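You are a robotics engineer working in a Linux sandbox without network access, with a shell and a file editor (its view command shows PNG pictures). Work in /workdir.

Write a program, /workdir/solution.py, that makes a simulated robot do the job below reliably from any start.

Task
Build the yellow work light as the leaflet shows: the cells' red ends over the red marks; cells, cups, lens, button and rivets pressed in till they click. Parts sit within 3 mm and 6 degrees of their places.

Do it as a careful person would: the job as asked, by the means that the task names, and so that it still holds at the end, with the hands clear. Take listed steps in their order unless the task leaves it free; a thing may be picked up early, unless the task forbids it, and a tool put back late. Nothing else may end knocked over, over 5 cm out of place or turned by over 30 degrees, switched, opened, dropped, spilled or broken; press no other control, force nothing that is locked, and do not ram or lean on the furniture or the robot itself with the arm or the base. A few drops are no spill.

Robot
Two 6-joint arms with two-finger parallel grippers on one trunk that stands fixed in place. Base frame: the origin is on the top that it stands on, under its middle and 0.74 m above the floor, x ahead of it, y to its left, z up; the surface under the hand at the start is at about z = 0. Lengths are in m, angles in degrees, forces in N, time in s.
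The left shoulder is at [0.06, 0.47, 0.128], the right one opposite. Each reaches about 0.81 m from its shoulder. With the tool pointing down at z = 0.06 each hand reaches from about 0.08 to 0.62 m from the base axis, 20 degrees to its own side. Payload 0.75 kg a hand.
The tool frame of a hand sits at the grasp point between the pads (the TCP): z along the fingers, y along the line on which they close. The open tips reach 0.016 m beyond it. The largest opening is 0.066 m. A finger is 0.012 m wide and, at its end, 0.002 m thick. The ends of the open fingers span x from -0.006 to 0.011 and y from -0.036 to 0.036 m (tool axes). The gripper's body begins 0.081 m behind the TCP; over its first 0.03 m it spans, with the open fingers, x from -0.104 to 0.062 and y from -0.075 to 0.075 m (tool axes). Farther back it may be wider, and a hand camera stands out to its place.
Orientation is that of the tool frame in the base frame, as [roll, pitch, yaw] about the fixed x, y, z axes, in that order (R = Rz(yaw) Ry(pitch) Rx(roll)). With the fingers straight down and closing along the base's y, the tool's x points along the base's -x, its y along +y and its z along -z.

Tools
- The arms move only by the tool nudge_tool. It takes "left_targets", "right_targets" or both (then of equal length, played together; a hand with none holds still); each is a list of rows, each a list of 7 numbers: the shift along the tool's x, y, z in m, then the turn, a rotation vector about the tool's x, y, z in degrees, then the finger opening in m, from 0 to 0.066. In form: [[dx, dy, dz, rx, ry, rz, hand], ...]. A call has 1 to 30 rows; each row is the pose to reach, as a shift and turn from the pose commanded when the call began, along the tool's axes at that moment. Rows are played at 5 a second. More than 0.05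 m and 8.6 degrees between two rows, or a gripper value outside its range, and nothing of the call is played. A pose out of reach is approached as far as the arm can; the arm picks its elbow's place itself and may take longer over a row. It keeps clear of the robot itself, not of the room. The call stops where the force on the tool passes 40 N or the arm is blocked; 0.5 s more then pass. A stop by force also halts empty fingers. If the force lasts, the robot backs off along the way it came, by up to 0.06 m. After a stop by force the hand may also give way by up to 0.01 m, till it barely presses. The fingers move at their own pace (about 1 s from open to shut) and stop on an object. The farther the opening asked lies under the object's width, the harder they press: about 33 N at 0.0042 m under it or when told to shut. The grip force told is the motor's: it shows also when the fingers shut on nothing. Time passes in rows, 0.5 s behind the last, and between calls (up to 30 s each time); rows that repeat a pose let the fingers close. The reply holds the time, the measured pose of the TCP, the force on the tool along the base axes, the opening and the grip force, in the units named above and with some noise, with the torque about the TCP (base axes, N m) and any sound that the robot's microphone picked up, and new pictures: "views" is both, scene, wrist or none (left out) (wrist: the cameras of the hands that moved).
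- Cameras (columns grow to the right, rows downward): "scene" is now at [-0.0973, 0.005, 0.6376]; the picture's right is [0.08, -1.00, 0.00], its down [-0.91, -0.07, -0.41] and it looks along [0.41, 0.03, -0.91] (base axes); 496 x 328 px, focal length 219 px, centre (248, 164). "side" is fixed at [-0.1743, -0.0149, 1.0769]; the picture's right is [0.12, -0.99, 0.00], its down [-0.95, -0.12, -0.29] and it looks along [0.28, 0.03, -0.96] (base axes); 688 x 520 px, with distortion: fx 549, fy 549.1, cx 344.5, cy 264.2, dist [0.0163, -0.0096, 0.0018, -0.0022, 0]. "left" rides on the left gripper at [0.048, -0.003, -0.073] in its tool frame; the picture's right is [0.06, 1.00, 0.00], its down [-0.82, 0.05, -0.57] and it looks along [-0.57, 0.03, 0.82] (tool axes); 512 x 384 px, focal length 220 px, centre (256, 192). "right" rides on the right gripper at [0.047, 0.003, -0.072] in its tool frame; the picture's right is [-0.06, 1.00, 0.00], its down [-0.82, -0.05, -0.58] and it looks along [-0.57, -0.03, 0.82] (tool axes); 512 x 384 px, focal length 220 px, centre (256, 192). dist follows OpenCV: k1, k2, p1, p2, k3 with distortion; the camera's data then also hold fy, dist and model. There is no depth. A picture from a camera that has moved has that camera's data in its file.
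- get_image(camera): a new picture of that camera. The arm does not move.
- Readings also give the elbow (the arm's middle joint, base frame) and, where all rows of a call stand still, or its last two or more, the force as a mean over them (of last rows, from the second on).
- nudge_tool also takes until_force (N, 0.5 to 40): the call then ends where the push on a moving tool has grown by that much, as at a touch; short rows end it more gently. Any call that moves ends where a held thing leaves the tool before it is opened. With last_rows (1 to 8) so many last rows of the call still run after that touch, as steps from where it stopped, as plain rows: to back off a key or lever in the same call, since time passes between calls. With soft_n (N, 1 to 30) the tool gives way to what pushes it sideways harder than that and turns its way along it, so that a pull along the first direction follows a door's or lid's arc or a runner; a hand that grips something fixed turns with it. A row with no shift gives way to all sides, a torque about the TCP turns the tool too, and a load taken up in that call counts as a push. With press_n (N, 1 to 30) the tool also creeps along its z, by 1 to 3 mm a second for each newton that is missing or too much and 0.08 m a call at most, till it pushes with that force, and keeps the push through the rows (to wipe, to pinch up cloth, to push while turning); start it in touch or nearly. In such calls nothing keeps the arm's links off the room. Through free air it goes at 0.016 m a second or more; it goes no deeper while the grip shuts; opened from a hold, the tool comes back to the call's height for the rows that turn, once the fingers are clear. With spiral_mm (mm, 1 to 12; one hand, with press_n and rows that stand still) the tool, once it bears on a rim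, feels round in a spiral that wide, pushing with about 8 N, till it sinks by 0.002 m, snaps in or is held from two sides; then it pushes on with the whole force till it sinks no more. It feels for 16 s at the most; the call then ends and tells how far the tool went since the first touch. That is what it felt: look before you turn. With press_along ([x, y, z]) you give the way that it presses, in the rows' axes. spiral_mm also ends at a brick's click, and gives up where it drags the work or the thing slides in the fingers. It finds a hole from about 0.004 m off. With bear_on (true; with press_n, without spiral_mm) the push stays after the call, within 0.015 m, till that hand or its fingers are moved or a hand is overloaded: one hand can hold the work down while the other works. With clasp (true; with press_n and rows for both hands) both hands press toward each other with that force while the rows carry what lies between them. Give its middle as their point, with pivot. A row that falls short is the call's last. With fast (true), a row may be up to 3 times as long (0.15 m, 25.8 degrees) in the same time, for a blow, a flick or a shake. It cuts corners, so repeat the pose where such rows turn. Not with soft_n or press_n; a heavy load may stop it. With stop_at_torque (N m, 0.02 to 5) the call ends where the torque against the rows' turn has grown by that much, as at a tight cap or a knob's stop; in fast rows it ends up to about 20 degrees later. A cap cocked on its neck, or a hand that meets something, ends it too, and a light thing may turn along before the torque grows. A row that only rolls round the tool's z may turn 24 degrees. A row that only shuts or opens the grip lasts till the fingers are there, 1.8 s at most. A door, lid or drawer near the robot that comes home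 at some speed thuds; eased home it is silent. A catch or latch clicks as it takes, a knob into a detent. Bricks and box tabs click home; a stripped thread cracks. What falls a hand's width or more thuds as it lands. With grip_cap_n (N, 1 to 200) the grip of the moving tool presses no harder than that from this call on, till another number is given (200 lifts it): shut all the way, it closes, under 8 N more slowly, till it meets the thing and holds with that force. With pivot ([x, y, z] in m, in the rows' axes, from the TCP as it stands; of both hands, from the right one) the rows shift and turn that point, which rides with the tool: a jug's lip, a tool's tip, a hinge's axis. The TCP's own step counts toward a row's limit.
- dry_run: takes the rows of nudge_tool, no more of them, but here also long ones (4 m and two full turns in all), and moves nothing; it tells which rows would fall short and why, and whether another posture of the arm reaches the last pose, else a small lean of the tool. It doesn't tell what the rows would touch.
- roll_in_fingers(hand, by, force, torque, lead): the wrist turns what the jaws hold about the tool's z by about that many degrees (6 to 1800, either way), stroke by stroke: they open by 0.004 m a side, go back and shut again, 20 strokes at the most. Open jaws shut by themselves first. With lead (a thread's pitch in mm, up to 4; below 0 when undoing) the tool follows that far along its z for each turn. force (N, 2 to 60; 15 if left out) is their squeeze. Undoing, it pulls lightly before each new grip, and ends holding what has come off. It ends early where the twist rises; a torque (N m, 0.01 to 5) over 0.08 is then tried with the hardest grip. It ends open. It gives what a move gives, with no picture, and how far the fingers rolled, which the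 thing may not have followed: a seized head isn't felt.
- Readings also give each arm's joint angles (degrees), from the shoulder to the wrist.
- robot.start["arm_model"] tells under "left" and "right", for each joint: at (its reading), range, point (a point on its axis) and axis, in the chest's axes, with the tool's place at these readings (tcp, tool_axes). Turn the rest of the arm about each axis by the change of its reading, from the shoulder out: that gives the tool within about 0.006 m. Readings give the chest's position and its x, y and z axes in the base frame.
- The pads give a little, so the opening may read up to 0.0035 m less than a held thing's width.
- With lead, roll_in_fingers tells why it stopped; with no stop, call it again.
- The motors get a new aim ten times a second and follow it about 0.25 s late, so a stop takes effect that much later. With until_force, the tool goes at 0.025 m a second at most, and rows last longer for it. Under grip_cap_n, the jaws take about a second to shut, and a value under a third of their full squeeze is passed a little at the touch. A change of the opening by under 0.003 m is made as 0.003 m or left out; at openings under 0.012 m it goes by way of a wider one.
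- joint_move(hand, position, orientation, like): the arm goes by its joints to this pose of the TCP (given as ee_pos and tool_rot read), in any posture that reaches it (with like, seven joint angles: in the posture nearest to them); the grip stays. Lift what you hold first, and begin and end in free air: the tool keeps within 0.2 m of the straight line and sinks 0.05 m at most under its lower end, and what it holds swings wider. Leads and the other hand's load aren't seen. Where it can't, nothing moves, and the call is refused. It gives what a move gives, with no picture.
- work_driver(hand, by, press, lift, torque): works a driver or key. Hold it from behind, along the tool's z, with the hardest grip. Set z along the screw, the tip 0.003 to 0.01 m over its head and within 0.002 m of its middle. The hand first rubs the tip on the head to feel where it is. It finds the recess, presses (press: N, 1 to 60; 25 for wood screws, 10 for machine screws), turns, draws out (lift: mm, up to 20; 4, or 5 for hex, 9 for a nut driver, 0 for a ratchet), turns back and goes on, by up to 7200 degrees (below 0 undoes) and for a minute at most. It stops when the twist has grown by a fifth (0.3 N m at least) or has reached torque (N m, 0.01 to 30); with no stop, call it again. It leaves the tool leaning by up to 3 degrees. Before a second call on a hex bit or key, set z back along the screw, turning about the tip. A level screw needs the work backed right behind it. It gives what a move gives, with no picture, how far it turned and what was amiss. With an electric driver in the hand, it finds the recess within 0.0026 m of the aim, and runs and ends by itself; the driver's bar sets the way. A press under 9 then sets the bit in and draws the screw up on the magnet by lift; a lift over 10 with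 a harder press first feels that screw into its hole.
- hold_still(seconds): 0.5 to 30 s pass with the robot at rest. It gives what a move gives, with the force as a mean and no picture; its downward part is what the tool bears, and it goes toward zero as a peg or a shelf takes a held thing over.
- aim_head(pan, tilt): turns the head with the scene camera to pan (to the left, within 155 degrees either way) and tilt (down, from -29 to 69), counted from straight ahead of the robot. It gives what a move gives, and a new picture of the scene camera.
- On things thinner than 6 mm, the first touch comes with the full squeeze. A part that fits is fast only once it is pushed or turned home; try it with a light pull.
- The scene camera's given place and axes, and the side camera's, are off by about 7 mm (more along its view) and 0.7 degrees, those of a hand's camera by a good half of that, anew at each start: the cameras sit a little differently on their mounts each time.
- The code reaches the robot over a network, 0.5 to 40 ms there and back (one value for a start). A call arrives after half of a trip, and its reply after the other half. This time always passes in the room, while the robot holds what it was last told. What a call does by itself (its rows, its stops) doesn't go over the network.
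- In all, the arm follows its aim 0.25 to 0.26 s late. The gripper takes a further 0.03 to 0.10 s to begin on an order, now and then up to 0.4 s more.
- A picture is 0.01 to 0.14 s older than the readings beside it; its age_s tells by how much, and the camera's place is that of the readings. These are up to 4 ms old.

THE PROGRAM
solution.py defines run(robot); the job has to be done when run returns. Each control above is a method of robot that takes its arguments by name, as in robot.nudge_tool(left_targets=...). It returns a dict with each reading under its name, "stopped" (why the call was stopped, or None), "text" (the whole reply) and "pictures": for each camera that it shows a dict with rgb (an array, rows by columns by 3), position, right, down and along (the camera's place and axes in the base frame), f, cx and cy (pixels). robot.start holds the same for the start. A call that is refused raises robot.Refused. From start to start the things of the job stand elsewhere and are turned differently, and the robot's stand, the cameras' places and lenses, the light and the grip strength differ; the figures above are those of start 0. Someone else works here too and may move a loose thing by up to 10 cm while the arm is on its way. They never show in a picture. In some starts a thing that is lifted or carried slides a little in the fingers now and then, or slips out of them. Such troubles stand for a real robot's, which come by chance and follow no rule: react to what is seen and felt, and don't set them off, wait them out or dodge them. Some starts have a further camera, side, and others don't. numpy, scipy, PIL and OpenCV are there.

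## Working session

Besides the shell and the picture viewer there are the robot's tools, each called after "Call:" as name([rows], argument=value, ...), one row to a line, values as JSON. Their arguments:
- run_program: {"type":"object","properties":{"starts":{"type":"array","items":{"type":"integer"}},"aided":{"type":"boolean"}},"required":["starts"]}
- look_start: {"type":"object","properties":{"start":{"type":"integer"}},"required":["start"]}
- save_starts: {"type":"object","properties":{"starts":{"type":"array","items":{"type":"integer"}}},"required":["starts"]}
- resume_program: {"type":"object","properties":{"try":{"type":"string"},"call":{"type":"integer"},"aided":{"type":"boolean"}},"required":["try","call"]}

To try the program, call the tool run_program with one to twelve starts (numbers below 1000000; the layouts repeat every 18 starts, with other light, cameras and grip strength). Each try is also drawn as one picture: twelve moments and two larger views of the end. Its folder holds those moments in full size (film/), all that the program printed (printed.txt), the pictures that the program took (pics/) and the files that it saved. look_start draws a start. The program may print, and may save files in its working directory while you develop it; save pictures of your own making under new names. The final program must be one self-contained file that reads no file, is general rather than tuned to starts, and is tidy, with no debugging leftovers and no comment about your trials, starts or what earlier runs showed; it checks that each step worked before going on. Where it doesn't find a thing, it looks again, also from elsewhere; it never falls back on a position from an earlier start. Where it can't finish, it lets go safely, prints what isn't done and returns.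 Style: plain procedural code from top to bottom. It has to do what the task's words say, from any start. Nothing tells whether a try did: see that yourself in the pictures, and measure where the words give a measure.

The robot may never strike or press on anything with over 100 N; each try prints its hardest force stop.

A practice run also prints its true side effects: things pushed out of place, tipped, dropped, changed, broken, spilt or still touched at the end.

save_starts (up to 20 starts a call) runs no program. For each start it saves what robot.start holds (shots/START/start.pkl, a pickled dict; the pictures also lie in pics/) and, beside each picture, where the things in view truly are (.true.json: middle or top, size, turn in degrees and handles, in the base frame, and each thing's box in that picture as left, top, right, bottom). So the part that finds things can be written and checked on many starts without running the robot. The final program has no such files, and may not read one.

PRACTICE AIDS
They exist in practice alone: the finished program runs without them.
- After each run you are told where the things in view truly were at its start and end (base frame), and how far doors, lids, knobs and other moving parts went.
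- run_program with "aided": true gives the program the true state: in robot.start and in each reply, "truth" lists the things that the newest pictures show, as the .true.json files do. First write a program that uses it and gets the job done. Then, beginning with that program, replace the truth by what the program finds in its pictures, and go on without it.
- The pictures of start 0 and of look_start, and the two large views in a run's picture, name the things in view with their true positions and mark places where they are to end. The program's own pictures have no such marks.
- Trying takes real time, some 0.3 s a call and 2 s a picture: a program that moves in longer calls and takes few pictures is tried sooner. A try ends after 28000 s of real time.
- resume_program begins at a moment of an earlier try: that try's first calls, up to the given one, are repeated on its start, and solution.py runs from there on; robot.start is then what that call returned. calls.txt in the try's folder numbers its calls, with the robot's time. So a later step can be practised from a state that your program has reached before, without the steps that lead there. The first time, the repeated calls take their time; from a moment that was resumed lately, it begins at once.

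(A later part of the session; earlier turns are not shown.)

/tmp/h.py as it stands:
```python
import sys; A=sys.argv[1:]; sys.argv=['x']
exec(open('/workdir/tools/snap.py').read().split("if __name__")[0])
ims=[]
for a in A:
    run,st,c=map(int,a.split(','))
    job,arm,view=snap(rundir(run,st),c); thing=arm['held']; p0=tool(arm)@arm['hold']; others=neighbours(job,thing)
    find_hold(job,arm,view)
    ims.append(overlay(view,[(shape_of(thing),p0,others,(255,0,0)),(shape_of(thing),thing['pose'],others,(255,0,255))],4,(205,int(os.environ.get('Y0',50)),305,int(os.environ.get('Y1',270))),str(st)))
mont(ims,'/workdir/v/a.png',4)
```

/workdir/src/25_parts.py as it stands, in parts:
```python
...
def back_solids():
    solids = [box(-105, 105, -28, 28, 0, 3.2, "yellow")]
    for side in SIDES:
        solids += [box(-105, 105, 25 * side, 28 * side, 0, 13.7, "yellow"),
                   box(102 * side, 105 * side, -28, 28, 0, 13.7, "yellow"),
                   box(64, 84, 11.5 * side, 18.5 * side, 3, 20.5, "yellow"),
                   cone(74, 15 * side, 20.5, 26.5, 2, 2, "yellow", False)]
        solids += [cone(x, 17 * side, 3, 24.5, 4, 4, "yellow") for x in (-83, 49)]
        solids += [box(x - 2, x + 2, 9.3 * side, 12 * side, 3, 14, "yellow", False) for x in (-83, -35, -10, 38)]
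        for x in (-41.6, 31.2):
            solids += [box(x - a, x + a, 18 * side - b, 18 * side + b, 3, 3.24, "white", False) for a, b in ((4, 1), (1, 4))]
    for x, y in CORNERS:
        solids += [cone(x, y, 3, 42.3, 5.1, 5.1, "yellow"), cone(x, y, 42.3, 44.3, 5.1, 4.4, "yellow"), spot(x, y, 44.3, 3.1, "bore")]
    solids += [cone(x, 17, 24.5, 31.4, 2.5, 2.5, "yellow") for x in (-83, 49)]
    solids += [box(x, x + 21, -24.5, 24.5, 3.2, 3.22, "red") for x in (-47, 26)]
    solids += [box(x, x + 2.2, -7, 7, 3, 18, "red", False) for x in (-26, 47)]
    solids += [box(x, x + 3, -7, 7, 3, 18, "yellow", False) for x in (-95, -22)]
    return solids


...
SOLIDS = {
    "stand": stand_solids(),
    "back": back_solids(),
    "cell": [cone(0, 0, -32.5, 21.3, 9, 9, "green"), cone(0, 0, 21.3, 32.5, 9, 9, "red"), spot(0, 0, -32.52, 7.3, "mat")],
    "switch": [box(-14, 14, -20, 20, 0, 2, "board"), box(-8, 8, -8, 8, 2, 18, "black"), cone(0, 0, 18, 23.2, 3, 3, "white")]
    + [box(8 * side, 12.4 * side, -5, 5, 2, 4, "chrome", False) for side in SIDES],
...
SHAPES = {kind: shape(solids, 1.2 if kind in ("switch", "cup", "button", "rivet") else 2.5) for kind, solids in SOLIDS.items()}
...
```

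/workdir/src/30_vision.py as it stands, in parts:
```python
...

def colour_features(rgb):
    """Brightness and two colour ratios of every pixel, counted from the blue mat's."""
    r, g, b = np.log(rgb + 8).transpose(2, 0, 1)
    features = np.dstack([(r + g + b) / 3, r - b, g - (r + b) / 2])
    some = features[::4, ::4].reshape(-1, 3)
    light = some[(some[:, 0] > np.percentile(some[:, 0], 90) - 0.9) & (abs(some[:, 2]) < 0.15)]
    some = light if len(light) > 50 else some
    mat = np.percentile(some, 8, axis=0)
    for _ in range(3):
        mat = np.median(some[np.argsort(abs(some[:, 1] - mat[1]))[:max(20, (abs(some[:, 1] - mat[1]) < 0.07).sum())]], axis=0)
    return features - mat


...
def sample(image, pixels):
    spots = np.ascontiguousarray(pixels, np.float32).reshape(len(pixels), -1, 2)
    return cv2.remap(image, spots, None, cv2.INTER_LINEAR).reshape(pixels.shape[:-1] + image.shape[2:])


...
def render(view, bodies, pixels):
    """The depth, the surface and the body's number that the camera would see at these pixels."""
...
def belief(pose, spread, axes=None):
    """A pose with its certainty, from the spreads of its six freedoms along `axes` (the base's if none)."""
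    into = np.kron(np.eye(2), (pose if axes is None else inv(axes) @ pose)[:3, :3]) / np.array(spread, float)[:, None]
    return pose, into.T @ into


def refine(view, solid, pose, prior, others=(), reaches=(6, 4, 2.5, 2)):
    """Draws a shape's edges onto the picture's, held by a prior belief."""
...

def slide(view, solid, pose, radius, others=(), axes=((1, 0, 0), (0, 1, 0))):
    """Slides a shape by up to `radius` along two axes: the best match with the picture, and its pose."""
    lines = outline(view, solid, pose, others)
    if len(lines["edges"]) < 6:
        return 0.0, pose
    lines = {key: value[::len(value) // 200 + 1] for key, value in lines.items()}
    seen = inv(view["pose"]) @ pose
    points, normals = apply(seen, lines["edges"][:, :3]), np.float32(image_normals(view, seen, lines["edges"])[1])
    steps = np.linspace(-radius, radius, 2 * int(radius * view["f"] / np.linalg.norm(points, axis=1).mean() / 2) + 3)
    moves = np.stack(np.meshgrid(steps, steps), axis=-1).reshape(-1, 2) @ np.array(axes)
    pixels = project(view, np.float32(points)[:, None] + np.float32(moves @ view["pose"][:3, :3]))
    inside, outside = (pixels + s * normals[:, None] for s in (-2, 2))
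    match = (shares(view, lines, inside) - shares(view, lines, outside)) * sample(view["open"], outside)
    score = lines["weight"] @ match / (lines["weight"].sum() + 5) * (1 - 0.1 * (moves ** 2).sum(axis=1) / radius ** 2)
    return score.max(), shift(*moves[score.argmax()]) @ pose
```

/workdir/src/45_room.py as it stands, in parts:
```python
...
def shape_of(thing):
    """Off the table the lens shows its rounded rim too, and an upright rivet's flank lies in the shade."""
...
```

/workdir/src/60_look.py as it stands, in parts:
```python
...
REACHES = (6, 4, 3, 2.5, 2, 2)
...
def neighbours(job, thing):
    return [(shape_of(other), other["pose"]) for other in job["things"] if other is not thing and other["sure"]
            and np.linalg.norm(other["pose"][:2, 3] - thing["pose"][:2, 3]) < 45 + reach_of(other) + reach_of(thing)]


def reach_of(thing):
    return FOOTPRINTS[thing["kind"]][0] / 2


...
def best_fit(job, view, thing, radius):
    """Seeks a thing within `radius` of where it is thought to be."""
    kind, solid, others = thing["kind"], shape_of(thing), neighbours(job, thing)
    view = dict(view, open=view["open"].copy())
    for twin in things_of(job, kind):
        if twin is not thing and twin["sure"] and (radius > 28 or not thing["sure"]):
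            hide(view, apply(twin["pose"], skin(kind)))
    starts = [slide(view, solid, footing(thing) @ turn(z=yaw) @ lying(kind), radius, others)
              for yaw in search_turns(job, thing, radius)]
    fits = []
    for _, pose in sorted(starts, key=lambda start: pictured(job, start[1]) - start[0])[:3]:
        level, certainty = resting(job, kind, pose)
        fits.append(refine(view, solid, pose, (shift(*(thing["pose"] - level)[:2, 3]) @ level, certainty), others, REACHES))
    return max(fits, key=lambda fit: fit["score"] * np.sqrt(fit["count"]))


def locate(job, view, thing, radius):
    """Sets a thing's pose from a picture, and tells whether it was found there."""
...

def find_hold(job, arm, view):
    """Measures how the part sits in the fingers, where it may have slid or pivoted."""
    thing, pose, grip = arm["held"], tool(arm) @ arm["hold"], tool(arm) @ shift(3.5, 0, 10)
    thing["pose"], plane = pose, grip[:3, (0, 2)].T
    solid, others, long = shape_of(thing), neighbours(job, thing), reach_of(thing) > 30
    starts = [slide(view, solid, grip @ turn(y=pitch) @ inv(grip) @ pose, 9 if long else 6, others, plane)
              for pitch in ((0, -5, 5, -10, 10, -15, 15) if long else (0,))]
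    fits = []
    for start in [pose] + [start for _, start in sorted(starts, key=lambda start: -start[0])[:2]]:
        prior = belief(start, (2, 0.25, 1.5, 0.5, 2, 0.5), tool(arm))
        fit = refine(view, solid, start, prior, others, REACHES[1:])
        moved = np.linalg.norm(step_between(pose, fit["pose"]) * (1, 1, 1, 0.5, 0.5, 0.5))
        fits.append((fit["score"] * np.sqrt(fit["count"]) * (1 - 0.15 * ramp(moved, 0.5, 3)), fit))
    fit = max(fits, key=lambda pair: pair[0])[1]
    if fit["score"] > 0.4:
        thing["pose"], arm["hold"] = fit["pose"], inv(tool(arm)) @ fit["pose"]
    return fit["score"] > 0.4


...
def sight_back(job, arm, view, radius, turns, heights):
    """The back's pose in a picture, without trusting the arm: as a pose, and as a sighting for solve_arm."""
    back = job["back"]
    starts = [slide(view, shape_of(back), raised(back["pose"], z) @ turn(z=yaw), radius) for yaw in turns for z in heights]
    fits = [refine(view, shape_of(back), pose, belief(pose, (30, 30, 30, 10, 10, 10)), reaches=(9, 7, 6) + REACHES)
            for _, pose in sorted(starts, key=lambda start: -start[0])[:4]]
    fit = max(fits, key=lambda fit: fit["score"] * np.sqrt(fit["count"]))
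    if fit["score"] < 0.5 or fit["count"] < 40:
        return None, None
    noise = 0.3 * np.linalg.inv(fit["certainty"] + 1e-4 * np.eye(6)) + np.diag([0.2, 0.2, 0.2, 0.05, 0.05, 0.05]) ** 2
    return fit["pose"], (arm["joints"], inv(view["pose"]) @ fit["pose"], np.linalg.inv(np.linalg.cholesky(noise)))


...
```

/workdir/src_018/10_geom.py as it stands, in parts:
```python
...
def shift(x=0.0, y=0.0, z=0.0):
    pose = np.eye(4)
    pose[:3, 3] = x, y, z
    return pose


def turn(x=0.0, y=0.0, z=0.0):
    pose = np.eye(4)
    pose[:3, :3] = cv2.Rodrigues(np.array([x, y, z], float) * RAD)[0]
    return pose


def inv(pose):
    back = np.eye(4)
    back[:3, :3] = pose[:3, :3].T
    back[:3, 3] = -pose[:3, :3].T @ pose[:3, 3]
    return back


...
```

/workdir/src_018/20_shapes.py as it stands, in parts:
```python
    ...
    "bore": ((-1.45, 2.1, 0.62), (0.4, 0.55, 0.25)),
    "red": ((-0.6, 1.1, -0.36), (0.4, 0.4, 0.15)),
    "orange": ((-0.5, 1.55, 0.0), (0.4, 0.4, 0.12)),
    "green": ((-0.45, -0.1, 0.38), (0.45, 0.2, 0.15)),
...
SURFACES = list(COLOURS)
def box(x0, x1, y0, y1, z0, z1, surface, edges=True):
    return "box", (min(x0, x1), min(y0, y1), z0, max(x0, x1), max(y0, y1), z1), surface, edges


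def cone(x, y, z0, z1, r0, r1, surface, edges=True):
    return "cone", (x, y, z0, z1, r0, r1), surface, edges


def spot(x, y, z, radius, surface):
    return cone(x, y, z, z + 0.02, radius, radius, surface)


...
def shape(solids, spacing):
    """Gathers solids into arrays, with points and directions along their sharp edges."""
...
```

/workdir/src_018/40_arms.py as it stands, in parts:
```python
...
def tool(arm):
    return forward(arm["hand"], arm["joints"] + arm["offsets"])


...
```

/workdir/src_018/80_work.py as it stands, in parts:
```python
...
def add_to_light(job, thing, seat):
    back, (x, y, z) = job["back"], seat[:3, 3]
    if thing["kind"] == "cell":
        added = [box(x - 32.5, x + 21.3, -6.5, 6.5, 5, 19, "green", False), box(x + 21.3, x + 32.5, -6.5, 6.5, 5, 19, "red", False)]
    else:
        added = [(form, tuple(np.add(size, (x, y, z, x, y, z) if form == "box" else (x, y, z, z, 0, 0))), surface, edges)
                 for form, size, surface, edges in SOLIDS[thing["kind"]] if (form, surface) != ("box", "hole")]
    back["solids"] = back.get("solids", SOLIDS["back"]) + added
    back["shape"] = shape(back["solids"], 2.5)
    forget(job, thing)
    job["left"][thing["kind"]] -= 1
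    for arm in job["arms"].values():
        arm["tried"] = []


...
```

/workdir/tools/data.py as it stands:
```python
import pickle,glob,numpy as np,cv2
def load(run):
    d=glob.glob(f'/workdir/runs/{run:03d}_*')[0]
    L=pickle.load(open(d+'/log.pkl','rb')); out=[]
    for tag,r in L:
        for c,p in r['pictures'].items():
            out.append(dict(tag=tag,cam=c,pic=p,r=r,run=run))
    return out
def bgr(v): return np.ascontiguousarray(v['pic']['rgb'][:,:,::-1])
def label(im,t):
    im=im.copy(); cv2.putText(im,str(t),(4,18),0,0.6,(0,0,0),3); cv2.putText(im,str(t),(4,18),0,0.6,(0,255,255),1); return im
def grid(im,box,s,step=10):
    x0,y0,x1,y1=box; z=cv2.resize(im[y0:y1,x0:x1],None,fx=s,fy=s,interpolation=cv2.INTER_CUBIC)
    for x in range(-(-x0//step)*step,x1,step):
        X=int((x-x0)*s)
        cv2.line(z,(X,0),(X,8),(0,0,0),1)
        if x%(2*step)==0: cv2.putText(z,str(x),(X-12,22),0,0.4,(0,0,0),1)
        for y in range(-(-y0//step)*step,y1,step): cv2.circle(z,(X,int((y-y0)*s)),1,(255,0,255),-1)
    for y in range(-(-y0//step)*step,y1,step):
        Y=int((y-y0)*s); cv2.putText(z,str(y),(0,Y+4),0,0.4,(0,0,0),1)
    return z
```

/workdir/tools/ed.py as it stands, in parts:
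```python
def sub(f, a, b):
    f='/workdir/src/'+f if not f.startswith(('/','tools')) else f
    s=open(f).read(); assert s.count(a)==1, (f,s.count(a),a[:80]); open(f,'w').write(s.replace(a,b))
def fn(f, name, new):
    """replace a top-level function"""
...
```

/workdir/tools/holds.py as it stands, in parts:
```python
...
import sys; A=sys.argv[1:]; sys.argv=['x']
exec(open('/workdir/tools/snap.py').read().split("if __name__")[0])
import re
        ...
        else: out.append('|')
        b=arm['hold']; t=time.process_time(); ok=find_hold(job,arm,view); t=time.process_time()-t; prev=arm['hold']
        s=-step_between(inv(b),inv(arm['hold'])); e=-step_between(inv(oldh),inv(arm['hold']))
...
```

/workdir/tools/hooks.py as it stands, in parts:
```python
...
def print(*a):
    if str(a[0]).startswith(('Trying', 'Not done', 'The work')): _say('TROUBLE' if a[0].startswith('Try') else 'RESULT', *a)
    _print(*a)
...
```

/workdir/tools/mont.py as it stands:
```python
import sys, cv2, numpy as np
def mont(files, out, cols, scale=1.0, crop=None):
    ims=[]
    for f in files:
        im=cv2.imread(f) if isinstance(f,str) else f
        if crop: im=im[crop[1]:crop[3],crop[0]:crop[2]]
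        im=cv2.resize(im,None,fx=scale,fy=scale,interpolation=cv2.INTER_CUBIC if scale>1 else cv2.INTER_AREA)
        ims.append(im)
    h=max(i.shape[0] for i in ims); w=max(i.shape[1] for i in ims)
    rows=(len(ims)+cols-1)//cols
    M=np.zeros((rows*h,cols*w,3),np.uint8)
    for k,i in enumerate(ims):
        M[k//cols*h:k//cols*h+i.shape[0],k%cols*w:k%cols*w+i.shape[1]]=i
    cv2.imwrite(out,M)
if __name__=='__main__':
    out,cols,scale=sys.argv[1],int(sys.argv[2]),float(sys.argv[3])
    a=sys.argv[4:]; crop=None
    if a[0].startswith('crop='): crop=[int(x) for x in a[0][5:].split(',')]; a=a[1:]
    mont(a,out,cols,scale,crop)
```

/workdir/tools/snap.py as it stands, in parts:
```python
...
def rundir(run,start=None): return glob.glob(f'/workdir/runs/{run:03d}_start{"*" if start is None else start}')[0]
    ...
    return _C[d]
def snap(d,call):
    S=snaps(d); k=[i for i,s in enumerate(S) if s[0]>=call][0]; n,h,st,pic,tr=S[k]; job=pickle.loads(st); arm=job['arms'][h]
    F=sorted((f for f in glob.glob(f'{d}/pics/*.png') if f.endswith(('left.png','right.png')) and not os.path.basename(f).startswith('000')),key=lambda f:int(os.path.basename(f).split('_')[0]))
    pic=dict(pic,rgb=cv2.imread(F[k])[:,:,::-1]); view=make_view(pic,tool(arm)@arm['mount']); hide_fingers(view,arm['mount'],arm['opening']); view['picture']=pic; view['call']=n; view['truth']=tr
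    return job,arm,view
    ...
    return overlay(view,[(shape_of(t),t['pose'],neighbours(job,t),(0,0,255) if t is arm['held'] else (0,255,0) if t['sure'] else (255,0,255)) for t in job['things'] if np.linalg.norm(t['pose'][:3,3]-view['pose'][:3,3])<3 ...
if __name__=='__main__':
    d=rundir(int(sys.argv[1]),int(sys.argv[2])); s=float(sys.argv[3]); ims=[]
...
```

```bash
cd /workdir && cat > /tmp/e2.py <<'EOF'
exec(open('/workdir/tools/ed.py').read())
sub('25_parts.py','''[cone(0, 0, -32.5, 21.3, 9, 9, "green"), cone(0, 0, 21.3, 32.5, 9, 9, "red"), spot(0, 0, -32.52, 7.3, "mat")],''',
'''[spot(0, 0, -32.32, 7.3, "mat"), cone(0, 0, -32.3, -31.7, 8.4, 9, "green"), cone(0, 0, -31.7, 20.3, 9, 9, "green"),
             cone(0, 0, 20.3, 31.7, 8.9, 8.9, "red"), cone(0, 0, 31.7, 32.3, 8.9, 8.3, "red"), spot(0, 0, 32.3, 4.6, "mat")],''')
sub('80_work.py','''box(x - 32.5, x + 21.3, -6.5, 6.5, 5, 19, "green", False), box(x + 21.3, x + 32.5,''','''box(x - 32.3, x + 20.3, -6.5, 6.5, 5, 19, "green", False), box(x + 20.3, x + 32.3,''')
fn('60_look.py','find_hold','''
def find_hold(job, arm, view):
    """Measures how the part sits in the fingers. That it has slid or pivoted is believed only if that fits clearly better."""
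    thing, pose, pads = arm["held"], tool(arm) @ arm["hold"], tool(arm) @ shift(3.5, 0, 10)
    thing["pose"], long = pose, reach_of(thing) > 30
    solid, others = shape_of(thing), neighbours(job, thing)
    starts = [slide(view, solid, pads @ turn(y=pitch) @ inv(pads) @ pose, 10 if long else 6, others, pads[:3, (0, 2)].T)
              for pitch in ((0, -5, 5, -10, 10, -15, 15) if long else (0,))]
    fits = [(1.12, refine(view, solid, pose, belief(pose, (1, 0.25, 0.4, 0.5, 0.5, 0.5), pads), others, REACHES))]
    for _, start in [(0, pose)] + sorted(starts, key=lambda start: -start[0])[:2]:
        fits.append((1, refine(view, solid, start, belief(start, (2, 0.25, 1.5, 0.5, 2, 0.5), pads), others, REACHES)))
    fit = max(fits, key=lambda pair: pair[0] * merit(pair[1]))[1]
    if fit["score"] > 0.4:
        thing["pose"], arm["hold"] = fit["pose"], inv(tool(arm)) @ fit["pose"]
''')
sub('60_look.py','''    return max(fits, key=lambda fit: fit["score"] * np.sqrt(fit["count"]))


def locate(''','''    return max(fits, key=merit)


def locate(''')
sub('60_look.py','''    fit = max(fits, key=lambda fit: fit["score"] * np.sqrt(fit["count"]))''','''    fit = max(fits, key=merit)''')
sub('30_vision.py','''def slide(''','''def merit(fit):
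    return fit["score"] * np.sqrt(fit["count"])


def slide(''')
EOF
python3 /tmp/e2.py; sed -i 's/ok=find_hold(job,arm,view); t/find_hold(job,arm,view); ok=arm["hold"] is not b; t/' tools/holds.py
export OMP_NUM_THREADS=1; python3 tools/holds.py 18 cell | sed 's/\*vs old [^*]*\*//g' & python3 tools/holds.py 17 cell | sed 's/\*vs old [^*]*\*//g' > /tmp/o2; wait; cat /tmp/o2
```

```text
44 | 153(1.0 -0.4 -1°) 158(0.1 -0.2 -0°) | 183(1.2 0.3 0°) 189(0.0 -0.1 -0°)
45 | 53(-0.9 -0.1 0°) 59(-0.0 -0.0 0°) | 82(-1.7 2.9 -2°) 88(-0.3 0.0 0°) 97(0.1 -0.2 -0°) | 147(0.8 2.8 9°) 152(-0.0 0.0 -0°) 166(-1.0 -0.2 4°) | 211(-0.4 5.3 -12°) 216(-0.0 0.0 0°) 226(1.9 -3.5 -2°) | 271(1.5 1.1 10°) 276(0.0 0.0 0°) 290(-0.8 -0.2 3°) | 336(-1.3 7.3 -10°) 341(0.0 -0.2 -0°) 351(2.2 -2.5 -5°) | 400(-0.6 1.4 -8°) 405(-0.0 -0.1 -0°)
46 | 56(0.6 0.6 0°) 58(-0.1 0.4 0°) | 123(1.1 -0.0 0°) 128(-0.0 -0.0 -0°) | 155(1.3 0.0 -0°) 161(0.0 -0.1 0°)
47 | 133(1.1 -0.3 -0°) 138(-0.1 0.0 -0°) | 162(-1.2 1.3 0°) 168(0.0 -0.1 -0°)
48 | 128(1.2 -0.3 -0°) 134(0.1 0.1 0°) | 163(-0.8 8.5 1°) 168(0.1 -0.3 -0°) 180(3.1 -1.6 -12°) 194(-0.3 0.1 0°) | 239(0.9 0.2 -11°) 244(-0.0 0.2 0°) 261(0.1 -0.8 -0°) | 306(1.8 -0.3 4°) 311(0.0 -0.2 -0°) 335(-1.4 -0.8 10°)
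49 | 113(1.4 -2.2 -1°) 119(-1.1 2.7 -4°) | 142(-1.0 0.3 0°) 147(0.1 -0.1 -0°) 163(2.0 -2.5 -12°) | 209(-1.2 3.4 -6°) 217(-0.2 0.1 0°)
50 | 84(0.3 2.0 0°) 89(0.0 0.0 0°) | 112(-1.1 0.1 0°) 118(-0.1 0.1 0°)
51 | 120(-0.9 0.1 0°) 127(-0.1 0.0 0°) | 155(-0.9 0.2 0°) 161(-0.3 0.1 0°)
52 | 115(0.8 -0.3 -4°) 120(-0.0 0.0 0°) | 141(0.6 2.4 0°) 147(-0.0 0.1 0°)
53 | 202(1.2 0.3 -0°) 205(-0.0 0.3 -0°) | 226(0.1 -0.9 -1°) 231(0.1 -0.1 0°) | 254(0.2 -1.1 -1°) 259(-0.1 0.0 0°)
54 | 91(1.1 -0.1 -0°) 97(0.0 -0.1 -0°) | 119(-0.4 -0.3 -0°) 124(0.6 -0.9 0°)
55 | 82(0.8 0.4 0°) 87(-0.0 0.1 0°) | 107(-0.7 0.1 0°) 113(-0.2 0.1 0°)
36 | 82(1.1 -0.3 -0°) 88(-0.0 -0.1 -0°) | 110(-0.7 -0.3 -0°) 115(0.1 -0.2 0°)
37 | 78(0.8 0.2 0°) 83(0.0 -0.0 -0°) | 105(-1.1 0.0 -0°) 111(0.0 -0.1 0°)
38 | 105(1.0 0.1 -0°) 112(-0.1 0.1 0°) | 134(-0.8 0.2 0°) 139(-0.2 0.1 0°)
39 | 58(1.2 -0.7 -5°) 64(0.0 -0.1 -0°) | 86(0.9 -1.2 -2°) 91(-0.1 -0.1 0°)
40 | 83(1.0 0.0 0°) 89(-1.6 7.2 -9°) | 113(-0.2 -0.3 -0°) 118(-0.1 -0.1 0°)
41 | 84(1.0 0.2 -0°) 89(0.1 -0.0 0°) | 114(-1.1 0.1 0°) 120(-0.0 0.1 0°)
42 | 86(1.3 -0.4 -0°) 91(0.0 -0.1 -0°) | 111(0.9 0.2 0°) 117(0.1 -0.0 -0°)
43 | 64(-1.3 0.2 0°) 70(0.1 -0.1 0°) | 114(-0.6 -0.2 -0°) 119(0.3 -0.3 -0°)
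```

```bash
cd /workdir && python3 /tmp/h.py 18,49,113 18,49,119 18,52,115 17,39,58 17,39,86 17,40,89 18,53,226 18,45,211
```

```text
(no output)
```

View /workdir/v/a.png

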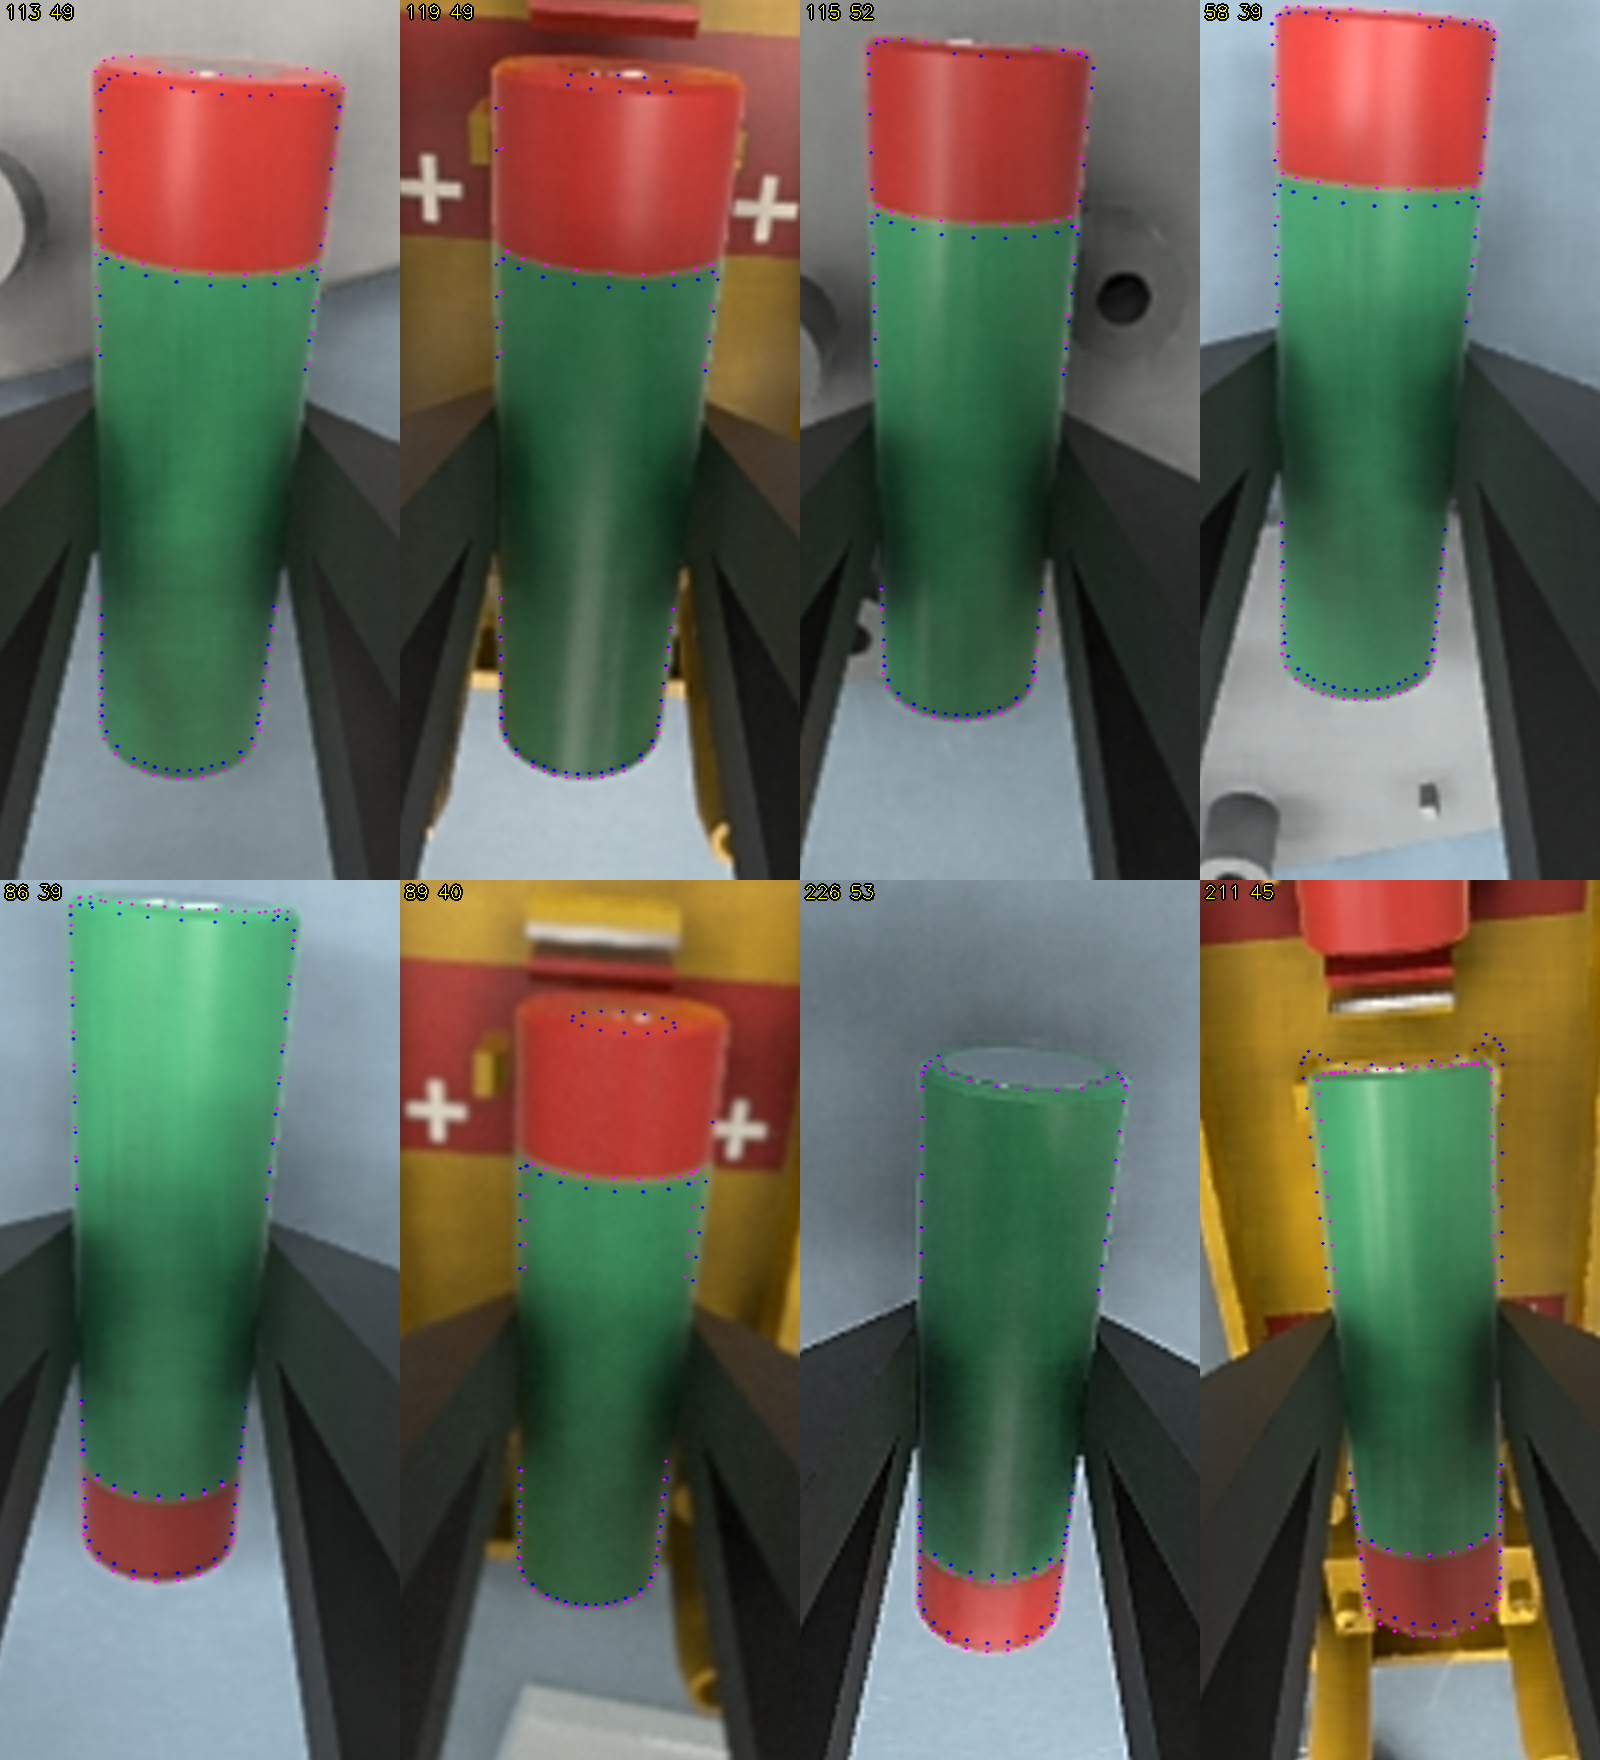

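```bash
cd /workdir && cat > /tmp/col.py <<'EOF'
import sys; A=sys.argv[1:]; sys.argv=['x']
exec(open('/workdir/tools/snap.py').read().split("if __name__")[0])
V=[(18,44,158),(18,44,189),(18,46,128),(18,46,161),(18,47,138),(18,47,168),(18,48,134),(18,49,119),(18,50,89),(18,50,118),(18,51,127),(18,52,120),(18,52,147),(18,53,231),(18,54,97),(18,54,124),(18,55,87),(17,36,88),(17,37,83),(17,38,112),(17,39,64),(17,40,89),(17,41,89),(17,42,91),(17,43,119)]
R=SURFACES.index('red')
for run,st,c in V:
    job,arm,view=snap(rundir(run,st),c); t=arm['held']; b=job['back']
    px=np.stack(np.meshgrid(np.arange(120,400,2.),np.arange(0,300,2.)),-1)
    d,s,o=render(view,[(SHAPES['cell'],t['pose']),(SHAPES['back'],b['pose'])],px.reshape(-1,2))
    F=sample(view['features'],px); op=sample(view['open'],px)>0.99; out=[]
    for k in (0,1):
        m=cv2.erode(np.uint8(((s==R)&(o==k)).reshape(px.shape[:2])&op),np.ones((3,3)))>0
        m&=F[...,2]<-0.12
        out.append('%s %s'%(np.median(F[m],0),F[m].std(0)) if m.sum()>5 else '-')
    print(st,c,'near' if arm['hold'][0,2]>0 else 'far ','cell',out[0],'mark',out[1])
EOF
OMP_NUM_THREADS=1 python3 /tmp/col.py
```

```text
44 158 near cell [-0.53  1.31 -0.49] [0.08 0.09 0.06] mark [-0.74  1.16 -0.38] [0.22 0.15 0.07]
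44 189 near cell [-0.53  1.32 -0.49] [0.09 0.11 0.07] mark [-0.89  1.1  -0.35] [0.22 0.17 0.06]
46 128 near cell [-0.71  1.22 -0.45] [0.09 0.12 0.06] mark [-0.89  1.   -0.35] [0.25 0.18 0.06]
46 161 near cell [-0.53  1.17 -0.43] [0.14 0.16 0.06] mark [-0.67  0.85 -0.3 ] [0.26 0.16 0.05]
47 138 near cell [-0.66  1.27 -0.47] [0.13 0.13 0.07] mark [-0.84  0.96 -0.31] [0.26 0.19 0.06]
47 168 far  cell [-0.67  1.15 -0.41] [0.03 0.06 0.05] mark [-0.57  1.07 -0.36] [0.27 0.27 0.09]
48 134 near cell [-0.73  1.25 -0.46] [0.09 0.12 0.05] mark [-1.09  1.15 -0.37] [0.31 0.23 0.07]
49 119 near cell [-0.74  1.27 -0.48] [0.16 0.15 0.06] mark [-0.9   0.95 -0.31] [0.31 0.25 0.07]
50 89 near cell [-0.56  1.32 -0.5 ] [0.14 0.13 0.07] mark [-0.79  1.14 -0.38] [0.27 0.18 0.07]
50 118 far  cell [-0.75  0.87 -0.3 ] [0.14 0.16 0.07] mark [-0.58  0.91 -0.32] [0.27 0.3  0.11]
51 127 far  cell [-0.55  0.97 -0.33] [0.18 0.19 0.08] mark [-0.59  1.01 -0.36] [0.49 0.44 0.06]
52 120 near cell [-0.57  1.3  -0.48] [0.18 0.19 0.08] mark [-0.74  0.93 -0.28] [0.31 0.26 0.07]
52 147 near cell [-0.78  1.29 -0.48] [0.14 0.13 0.05] mark [-0.91  0.84 -0.27] [0.21 0.24 0.07]
53 231 far  cell [-0.4   1.1  -0.42] [0.12 0.14 0.07] mark [-0.63  1.28 -0.45] [0.41 0.27 0.03]
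54 97 near cell [-0.69  1.22 -0.45] [0.13 0.16 0.06] mark [-0.82  0.95 -0.33] [0.26 0.19 0.06]
54 124 far  cell [-0.77  1.06 -0.37] [0.05 0.06 0.05] mark [-0.44  0.9  -0.32] [0.29 0.28 0.1 ]
55 87 near cell [-0.7   1.25 -0.47] [0.13 0.11 0.06] mark [-0.88  1.13 -0.4 ] [0.21 0.15 0.06]
36 88 near cell [-0.71  1.25 -0.46] [0.09 0.12 0.05] mark [-0.85  0.99 -0.34] [0.24 0.21 0.05]
37 83 near cell [-0.64  1.26 -0.47] [0.14 0.11 0.05] mark [-0.82  1.09 -0.39] [0.22 0.18 0.05]
38 112 near cell [-0.7   1.24 -0.46] [0.13 0.11 0.06] mark [-0.8   0.91 -0.28] [0.27 0.18 0.06]
39 64 near cell [-0.59  1.14 -0.43] [0.18 0.17 0.08] mark [-0.58  0.76 -0.27] [0.33 0.26 0.06]
40 89 near cell [-0.52  1.33 -0.49] [0.05 0.06 0.04] mark [-0.73  1.16 -0.39] [0.21 0.17 0.07]
41 89 near cell [-0.57  1.36 -0.5 ] [0.05 0.07 0.05] mark [-0.77  1.19 -0.41] [0.2  0.13 0.06]
42 91 near cell [-0.56  1.3  -0.49] [0.14 0.14 0.06] mark [-0.75  1.08 -0.34] [0.28 0.21 0.07]
43 119 far  cell [-0.59  1.11 -0.4 ] [0.06 0.09 0.05] mark [-0.59  1.04 -0.37] [0.26 0.18 0.08]
```

```bash
cd /workdir && cat > /tmp/e3.py <<'EOF'
exec(open('/workdir/tools/ed.py').read())
sub('25_parts.py',''', cone(0, 0, 31.7, 32.3, 8.9, 8.3, "red"), spot(0, 0, 32.3, 4.6, "mat")],''',''', cone(0, 0, 31.7, 32.3, 8.9, 8.3, "red")],''')
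sub('20_shapes.py','''    "red": ((-0.6, 1.1, -0.36), (0.4, 0.4, 0.15)),
''','''    "red": ((-0.6, 1.27, -0.47), (0.35, 0.33, 0.12)),
    "mark": ((-0.7, 1.0, -0.33), (0.4, 0.35, 0.12)),
''')
sub('25_parts.py','''3.2, 3.22, "red")''','''3.2, 3.22, "mark")''')
sub('25_parts.py','''3, 18, "red", False)''','''3, 18, "mark", False)''')
EOF
python3 /tmp/e3.py
python3 - <<'EOF'
s=open('/workdir/tools/snap.py').read()
if 'def renew' not in s:
    s=s.replace("def snap(d,call):","""def renew(job):
    b=job.get('back')
    if b and 'solids' in b:
        n=min(i for i,x in enumerate(b['solids']) if x[2]=='green'); b['solids']=SOLIDS['back']+b['solids'][n:]; b['shape']=shape(b['solids'],2.5)
def snap(d,call):""").replace("arm=job['arms'][h]\n","arm=job['arms'][h]; renew(job)\n")
    open('/workdir/tools/snap.py','w').write(s)
EOF
export OMP_NUM_THREADS=1; python3 tools/holds.py 18 cell | sed 's/\*vs old [^*]*\*//g' & python3 tools/holds.py 17 cell | sed 's/\*vs old [^*]*\*//g' > /tmp/o2; wait; cat /tmp/o2
```

```text
44 | 153(1.0 -0.4 -1°) 158(-1.0 2.6 -4°) | 183(1.2 0.3 0°) 189(0.0 -0.1 -0°)
45 | 53(-0.9 -0.1 0°) 59(-0.0 -0.0 0°) | 82(-1.2 1.1 -0°) 88(0.0 -0.0 -0°) 97(0.1 -0.2 -0°) | 147(-1.1 6.0 6°) 152(0.0 -0.0 0°) 166(-2.0 0.7 4°) | 211(-0.4 5.2 -12°) 216(-0.0 0.1 0°) 226(1.9 -3.6 -2°) | 271(1.3 1.5 10°) 276(-0.0 -0.1 -0°) 290(-0.9 -0.1 3°) | 336(-1.3 7.3 -10°) 341(0.0 -0.2 -0°) 351(2.3 -3.5 -3°) | 400(-0.5 1.5 -8°) 405(-0.1 -0.1 -0°)
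46 | 56(0.7 0.6 0°) 58(-0.1 0.4 0°) | 123(1.1 -0.0 0°) 128(-0.0 -0.0 -0°) | 155(1.3 0.0 -0°) 161(0.0 -0.0 0°)
47 | 133(1.1 -0.3 -0°) 138(-0.0 -0.0 0°) | 162(-1.2 1.5 -0°) 168(0.1 -0.1 -0°)
48 | 128(1.2 -0.3 -0°) 134(0.1 0.0 0°) | 163(-0.8 8.5 1°) 168(0.1 -0.3 -0°) 180(3.1 -1.6 -12°) 194(-0.3 0.1 0°) | 239(0.9 0.2 -11°) 244(-0.1 0.3 1°) 261(0.4 -1.4 -0°) | 306(1.0 0.8 2°) 311(-0.0 0.1 0°) 335(-1.1 -1.9 12°)
49 | 113(1.4 -2.2 -1°) 119(-0.8 2.0 -3°) | 142(-1.0 0.3 0°) 147(0.1 -0.1 -0°) 163(2.1 -1.5 -14°) | 209(-0.6 4.1 -9°) 217(-0.5 0.1 1°)
50 | 84(0.2 2.1 -0°) 89(-0.9 3.1 -3°) | 112(-1.1 0.1 0°) 118(-0.1 0.1 0°)
51 | 120(-0.9 0.1 0°) 127(-0.1 0.0 0°) | 155(-0.9 0.2 0°) 161(-0.3 0.2 0°)
52 | 115(0.7 -0.2 -4°) 120(-0.0 0.1 -0°) | 141(0.7 2.3 1°) 147(-1.1 3.9 -4°)
53 | 202(1.2 0.3 -0°) 205(-0.0 0.3 -0°) | 226(0.1 -0.9 -1°) 231(0.1 -0.1 0°) | 254(0.2 -1.1 -1°) 259(-0.1 0.0 0°)
54 | 91(1.1 -0.1 -0°) 97(-0.3 1.2 -2°) | 119(-0.4 -0.3 -0°) 124(0.6 -0.9 0°)
55 | 82(0.8 0.4 0°) 87(-0.0 0.1 0°) | 107(-0.7 0.1 0°) 113(-0.2 0.1 0°)
36 | 82(1.1 -0.3 -0°) 88(-1.1 2.9 -4°) | 110(-0.7 -0.3 -0°) 115(0.1 -0.2 0°)
37 | 78(0.8 0.1 0°) 83(-0.4 1.2 -2°) | 105(-1.1 0.0 -0°) 111(0.0 -0.1 -0°)
38 | 105(1.0 0.1 -0°) 112(-1.2 3.9 -4°) | 134(-0.8 0.2 0°) 139(-0.2 0.1 0°)
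39 | 58(1.3 -0.5 -5°) 64(-0.0 -0.0 0°) | 86(0.8 -1.6 -1°) 91(0.1 -0.2 0°)
40 | 83(1.0 0.0 0°) 89(-1.2 3.7 -4°) | 113(-0.2 -0.3 -0°) 118(-0.1 -0.1 0°)
41 | 84(1.0 0.2 -0°) 89(0.1 -0.0 0°) | 114(-1.1 0.1 0°) 120(-0.1 0.1 0°)
42 | 86(1.3 -0.4 -0°) 91(-0.9 2.7 -4°) | 111(0.9 0.2 0°) 117(0.0 -0.0 -0°)
43 | 64(-1.3 0.2 0°) 70(0.0 -0.1 0°) | 114(-0.6 -0.2 -0°) 119(0.3 -0.3 -0°)
```

```bash
cd /workdir && cat > /tmp/e3.py <<'EOF'
exec(open('/workdir/tools/ed.py').read())
sub('20_shapes.py','''    "red": ((-0.6, 1.27, -0.47), (0.35, 0.33, 0.12)),
    "mark": ((-0.7, 1.0, -0.33), (0.4, 0.35, 0.12)),
''','''    "red": ((-0.6, 1.1, -0.38), (0.4, 0.4, 0.15)),
''')
sub('25_parts.py','''3.2, 3.22, "mark")''','''3.2, 3.22, "red")''')
sub('25_parts.py','''3, 18, "mark", False)''','''3, 18, "red", False)''')
EOF
python3 /tmp/e3.py
export OMP_NUM_THREADS=1; python3 tools/holds.py 18 cell | sed 's/\*vs old [^*]*\*//g' & python3 tools/holds.py 17 cell | sed 's/\*vs old [^*]*\*//g' > /tmp/o2; wait; cat /tmp/o2
```

```text
44 | 153(1.4 -1.3 0°) 158(0.0 -0.0 0°) | 183(1.3 0.3 0°) 189(0.0 -0.1 -0°)
45 | 53(-0.9 -0.1 0°) 59(-0.0 -0.0 0°) | 82(-1.7 2.9 -2°) 88(-0.3 0.0 0°) 97(0.1 -0.2 -0°) | 147(1.2 2.5 10°) 152(-0.0 -0.2 -0°) 166(-0.5 -0.8 5°) | 211(-0.4 5.2 -12°) 216(-0.0 0.1 0°) 226(1.9 -3.6 -2°) | 271(1.6 0.9 10°) 276(0.0 0.0 0°) 290(-0.1 -1.2 4°) | 336(-1.3 7.3 -10°) 341(0.0 -0.2 -0°) 351(2.2 -2.6 -5°) | 400(-0.5 1.4 -8°) 405(-0.0 -0.1 -0°)
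46 | 56(0.7 0.6 0°) 58(-0.1 0.4 0°) | 123(1.2 -0.0 0°) 128(-0.0 -0.0 -0°) | 155(1.3 0.0 -0°) 161(0.0 -0.1 0°)
47 | 133(1.1 -0.3 -0°) 138(-0.1 -0.0 -0°) | 162(-1.2 1.3 0°) 168(0.0 -0.1 -0°)
48 | 128(1.2 -0.3 -0°) 134(0.1 0.1 0°) | 163(-0.8 8.5 1°) 168(0.1 -0.3 -0°) 180(3.1 -1.6 -12°) 194(-0.3 0.1 0°) | 239(1.0 0.1 -11°) 244(-0.0 0.2 0°) 261(0.1 -0.7 -0°) | 306(1.3 0.5 3°) 311(-0.0 -0.1 -0°) 335(-1.1 -1.6 11°)
49 | 113(1.4 -2.2 -1°) 119(-0.0 0.0 0°) | 142(-1.0 0.3 0°) 147(0.1 -0.1 -0°) 163(2.1 -1.4 -14°) | 209(-1.2 3.4 -6°) 217(-0.2 0.1 0°)
50 | 84(0.3 1.9 0°) 89(-0.0 0.0 0°) | 112(-1.1 0.1 0°) 118(-0.1 0.1 0°)
51 | 120(-0.9 0.2 0°) 127(-0.1 0.0 0°) | 155(-0.8 0.2 0°) 161(-0.3 0.2 0°)
52 | 115(0.7 -0.2 -4°) 120(-0.0 0.0 0°) | 141(0.7 2.3 1°) 147(-0.0 0.1 0°)
53 | 202(1.2 0.3 -0°) 205(-0.0 0.3 -0°) | 226(0.1 -0.9 -1°) 231(0.1 -0.1 0°) | 254(0.2 -1.1 -1°) 259(-0.1 -0.0 0°)
54 | 91(1.1 -0.1 -0°) 97(0.0 -0.1 -0°) | 119(-0.4 -0.3 -0°) 124(0.6 -0.9 0°)
55 | 82(0.8 0.4 0°) 87(-0.0 0.1 0°) | 107(-0.7 0.1 0°) 113(-0.2 0.1 0°)
36 | 82(1.1 -0.3 -0°) 88(-0.0 -0.1 -0°) | 110(-0.7 -0.3 -0°) 115(0.1 -0.2 0°)
37 | 78(0.8 0.1 0°) 83(-0.0 -0.0 -0°) | 105(-1.1 0.0 -0°) 111(0.1 -0.1 -0°)
38 | 105(1.0 0.1 -0°) 112(-0.1 0.1 0°) | 134(-0.8 0.2 0°) 139(-0.2 0.1 0°)
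39 | 58(1.3 -0.7 -5°) 64(-0.0 -0.1 -0°) | 86(0.8 -1.6 -1°) 91(0.1 -0.2 0°)
40 | 83(1.0 0.0 0°) 89(0.1 -0.0 -0°) | 113(-0.2 -0.3 -0°) 118(-0.1 -0.1 0°)
41 | 84(1.0 0.2 -0°) 89(0.1 -0.0 0°) | 114(-1.1 0.1 0°) 120(-0.0 0.1 0°)
42 | 86(1.3 -0.4 -0°) 91(0.0 -0.1 -0°) | 111(0.9 0.1 0°) 117(0.0 -0.0 -0°)
43 | 64(-1.3 0.2 0°) 70(0.1 -0.1 0°) | 114(-0.6 -0.2 -0°) 119(0.3 -0.3 -0°)
```

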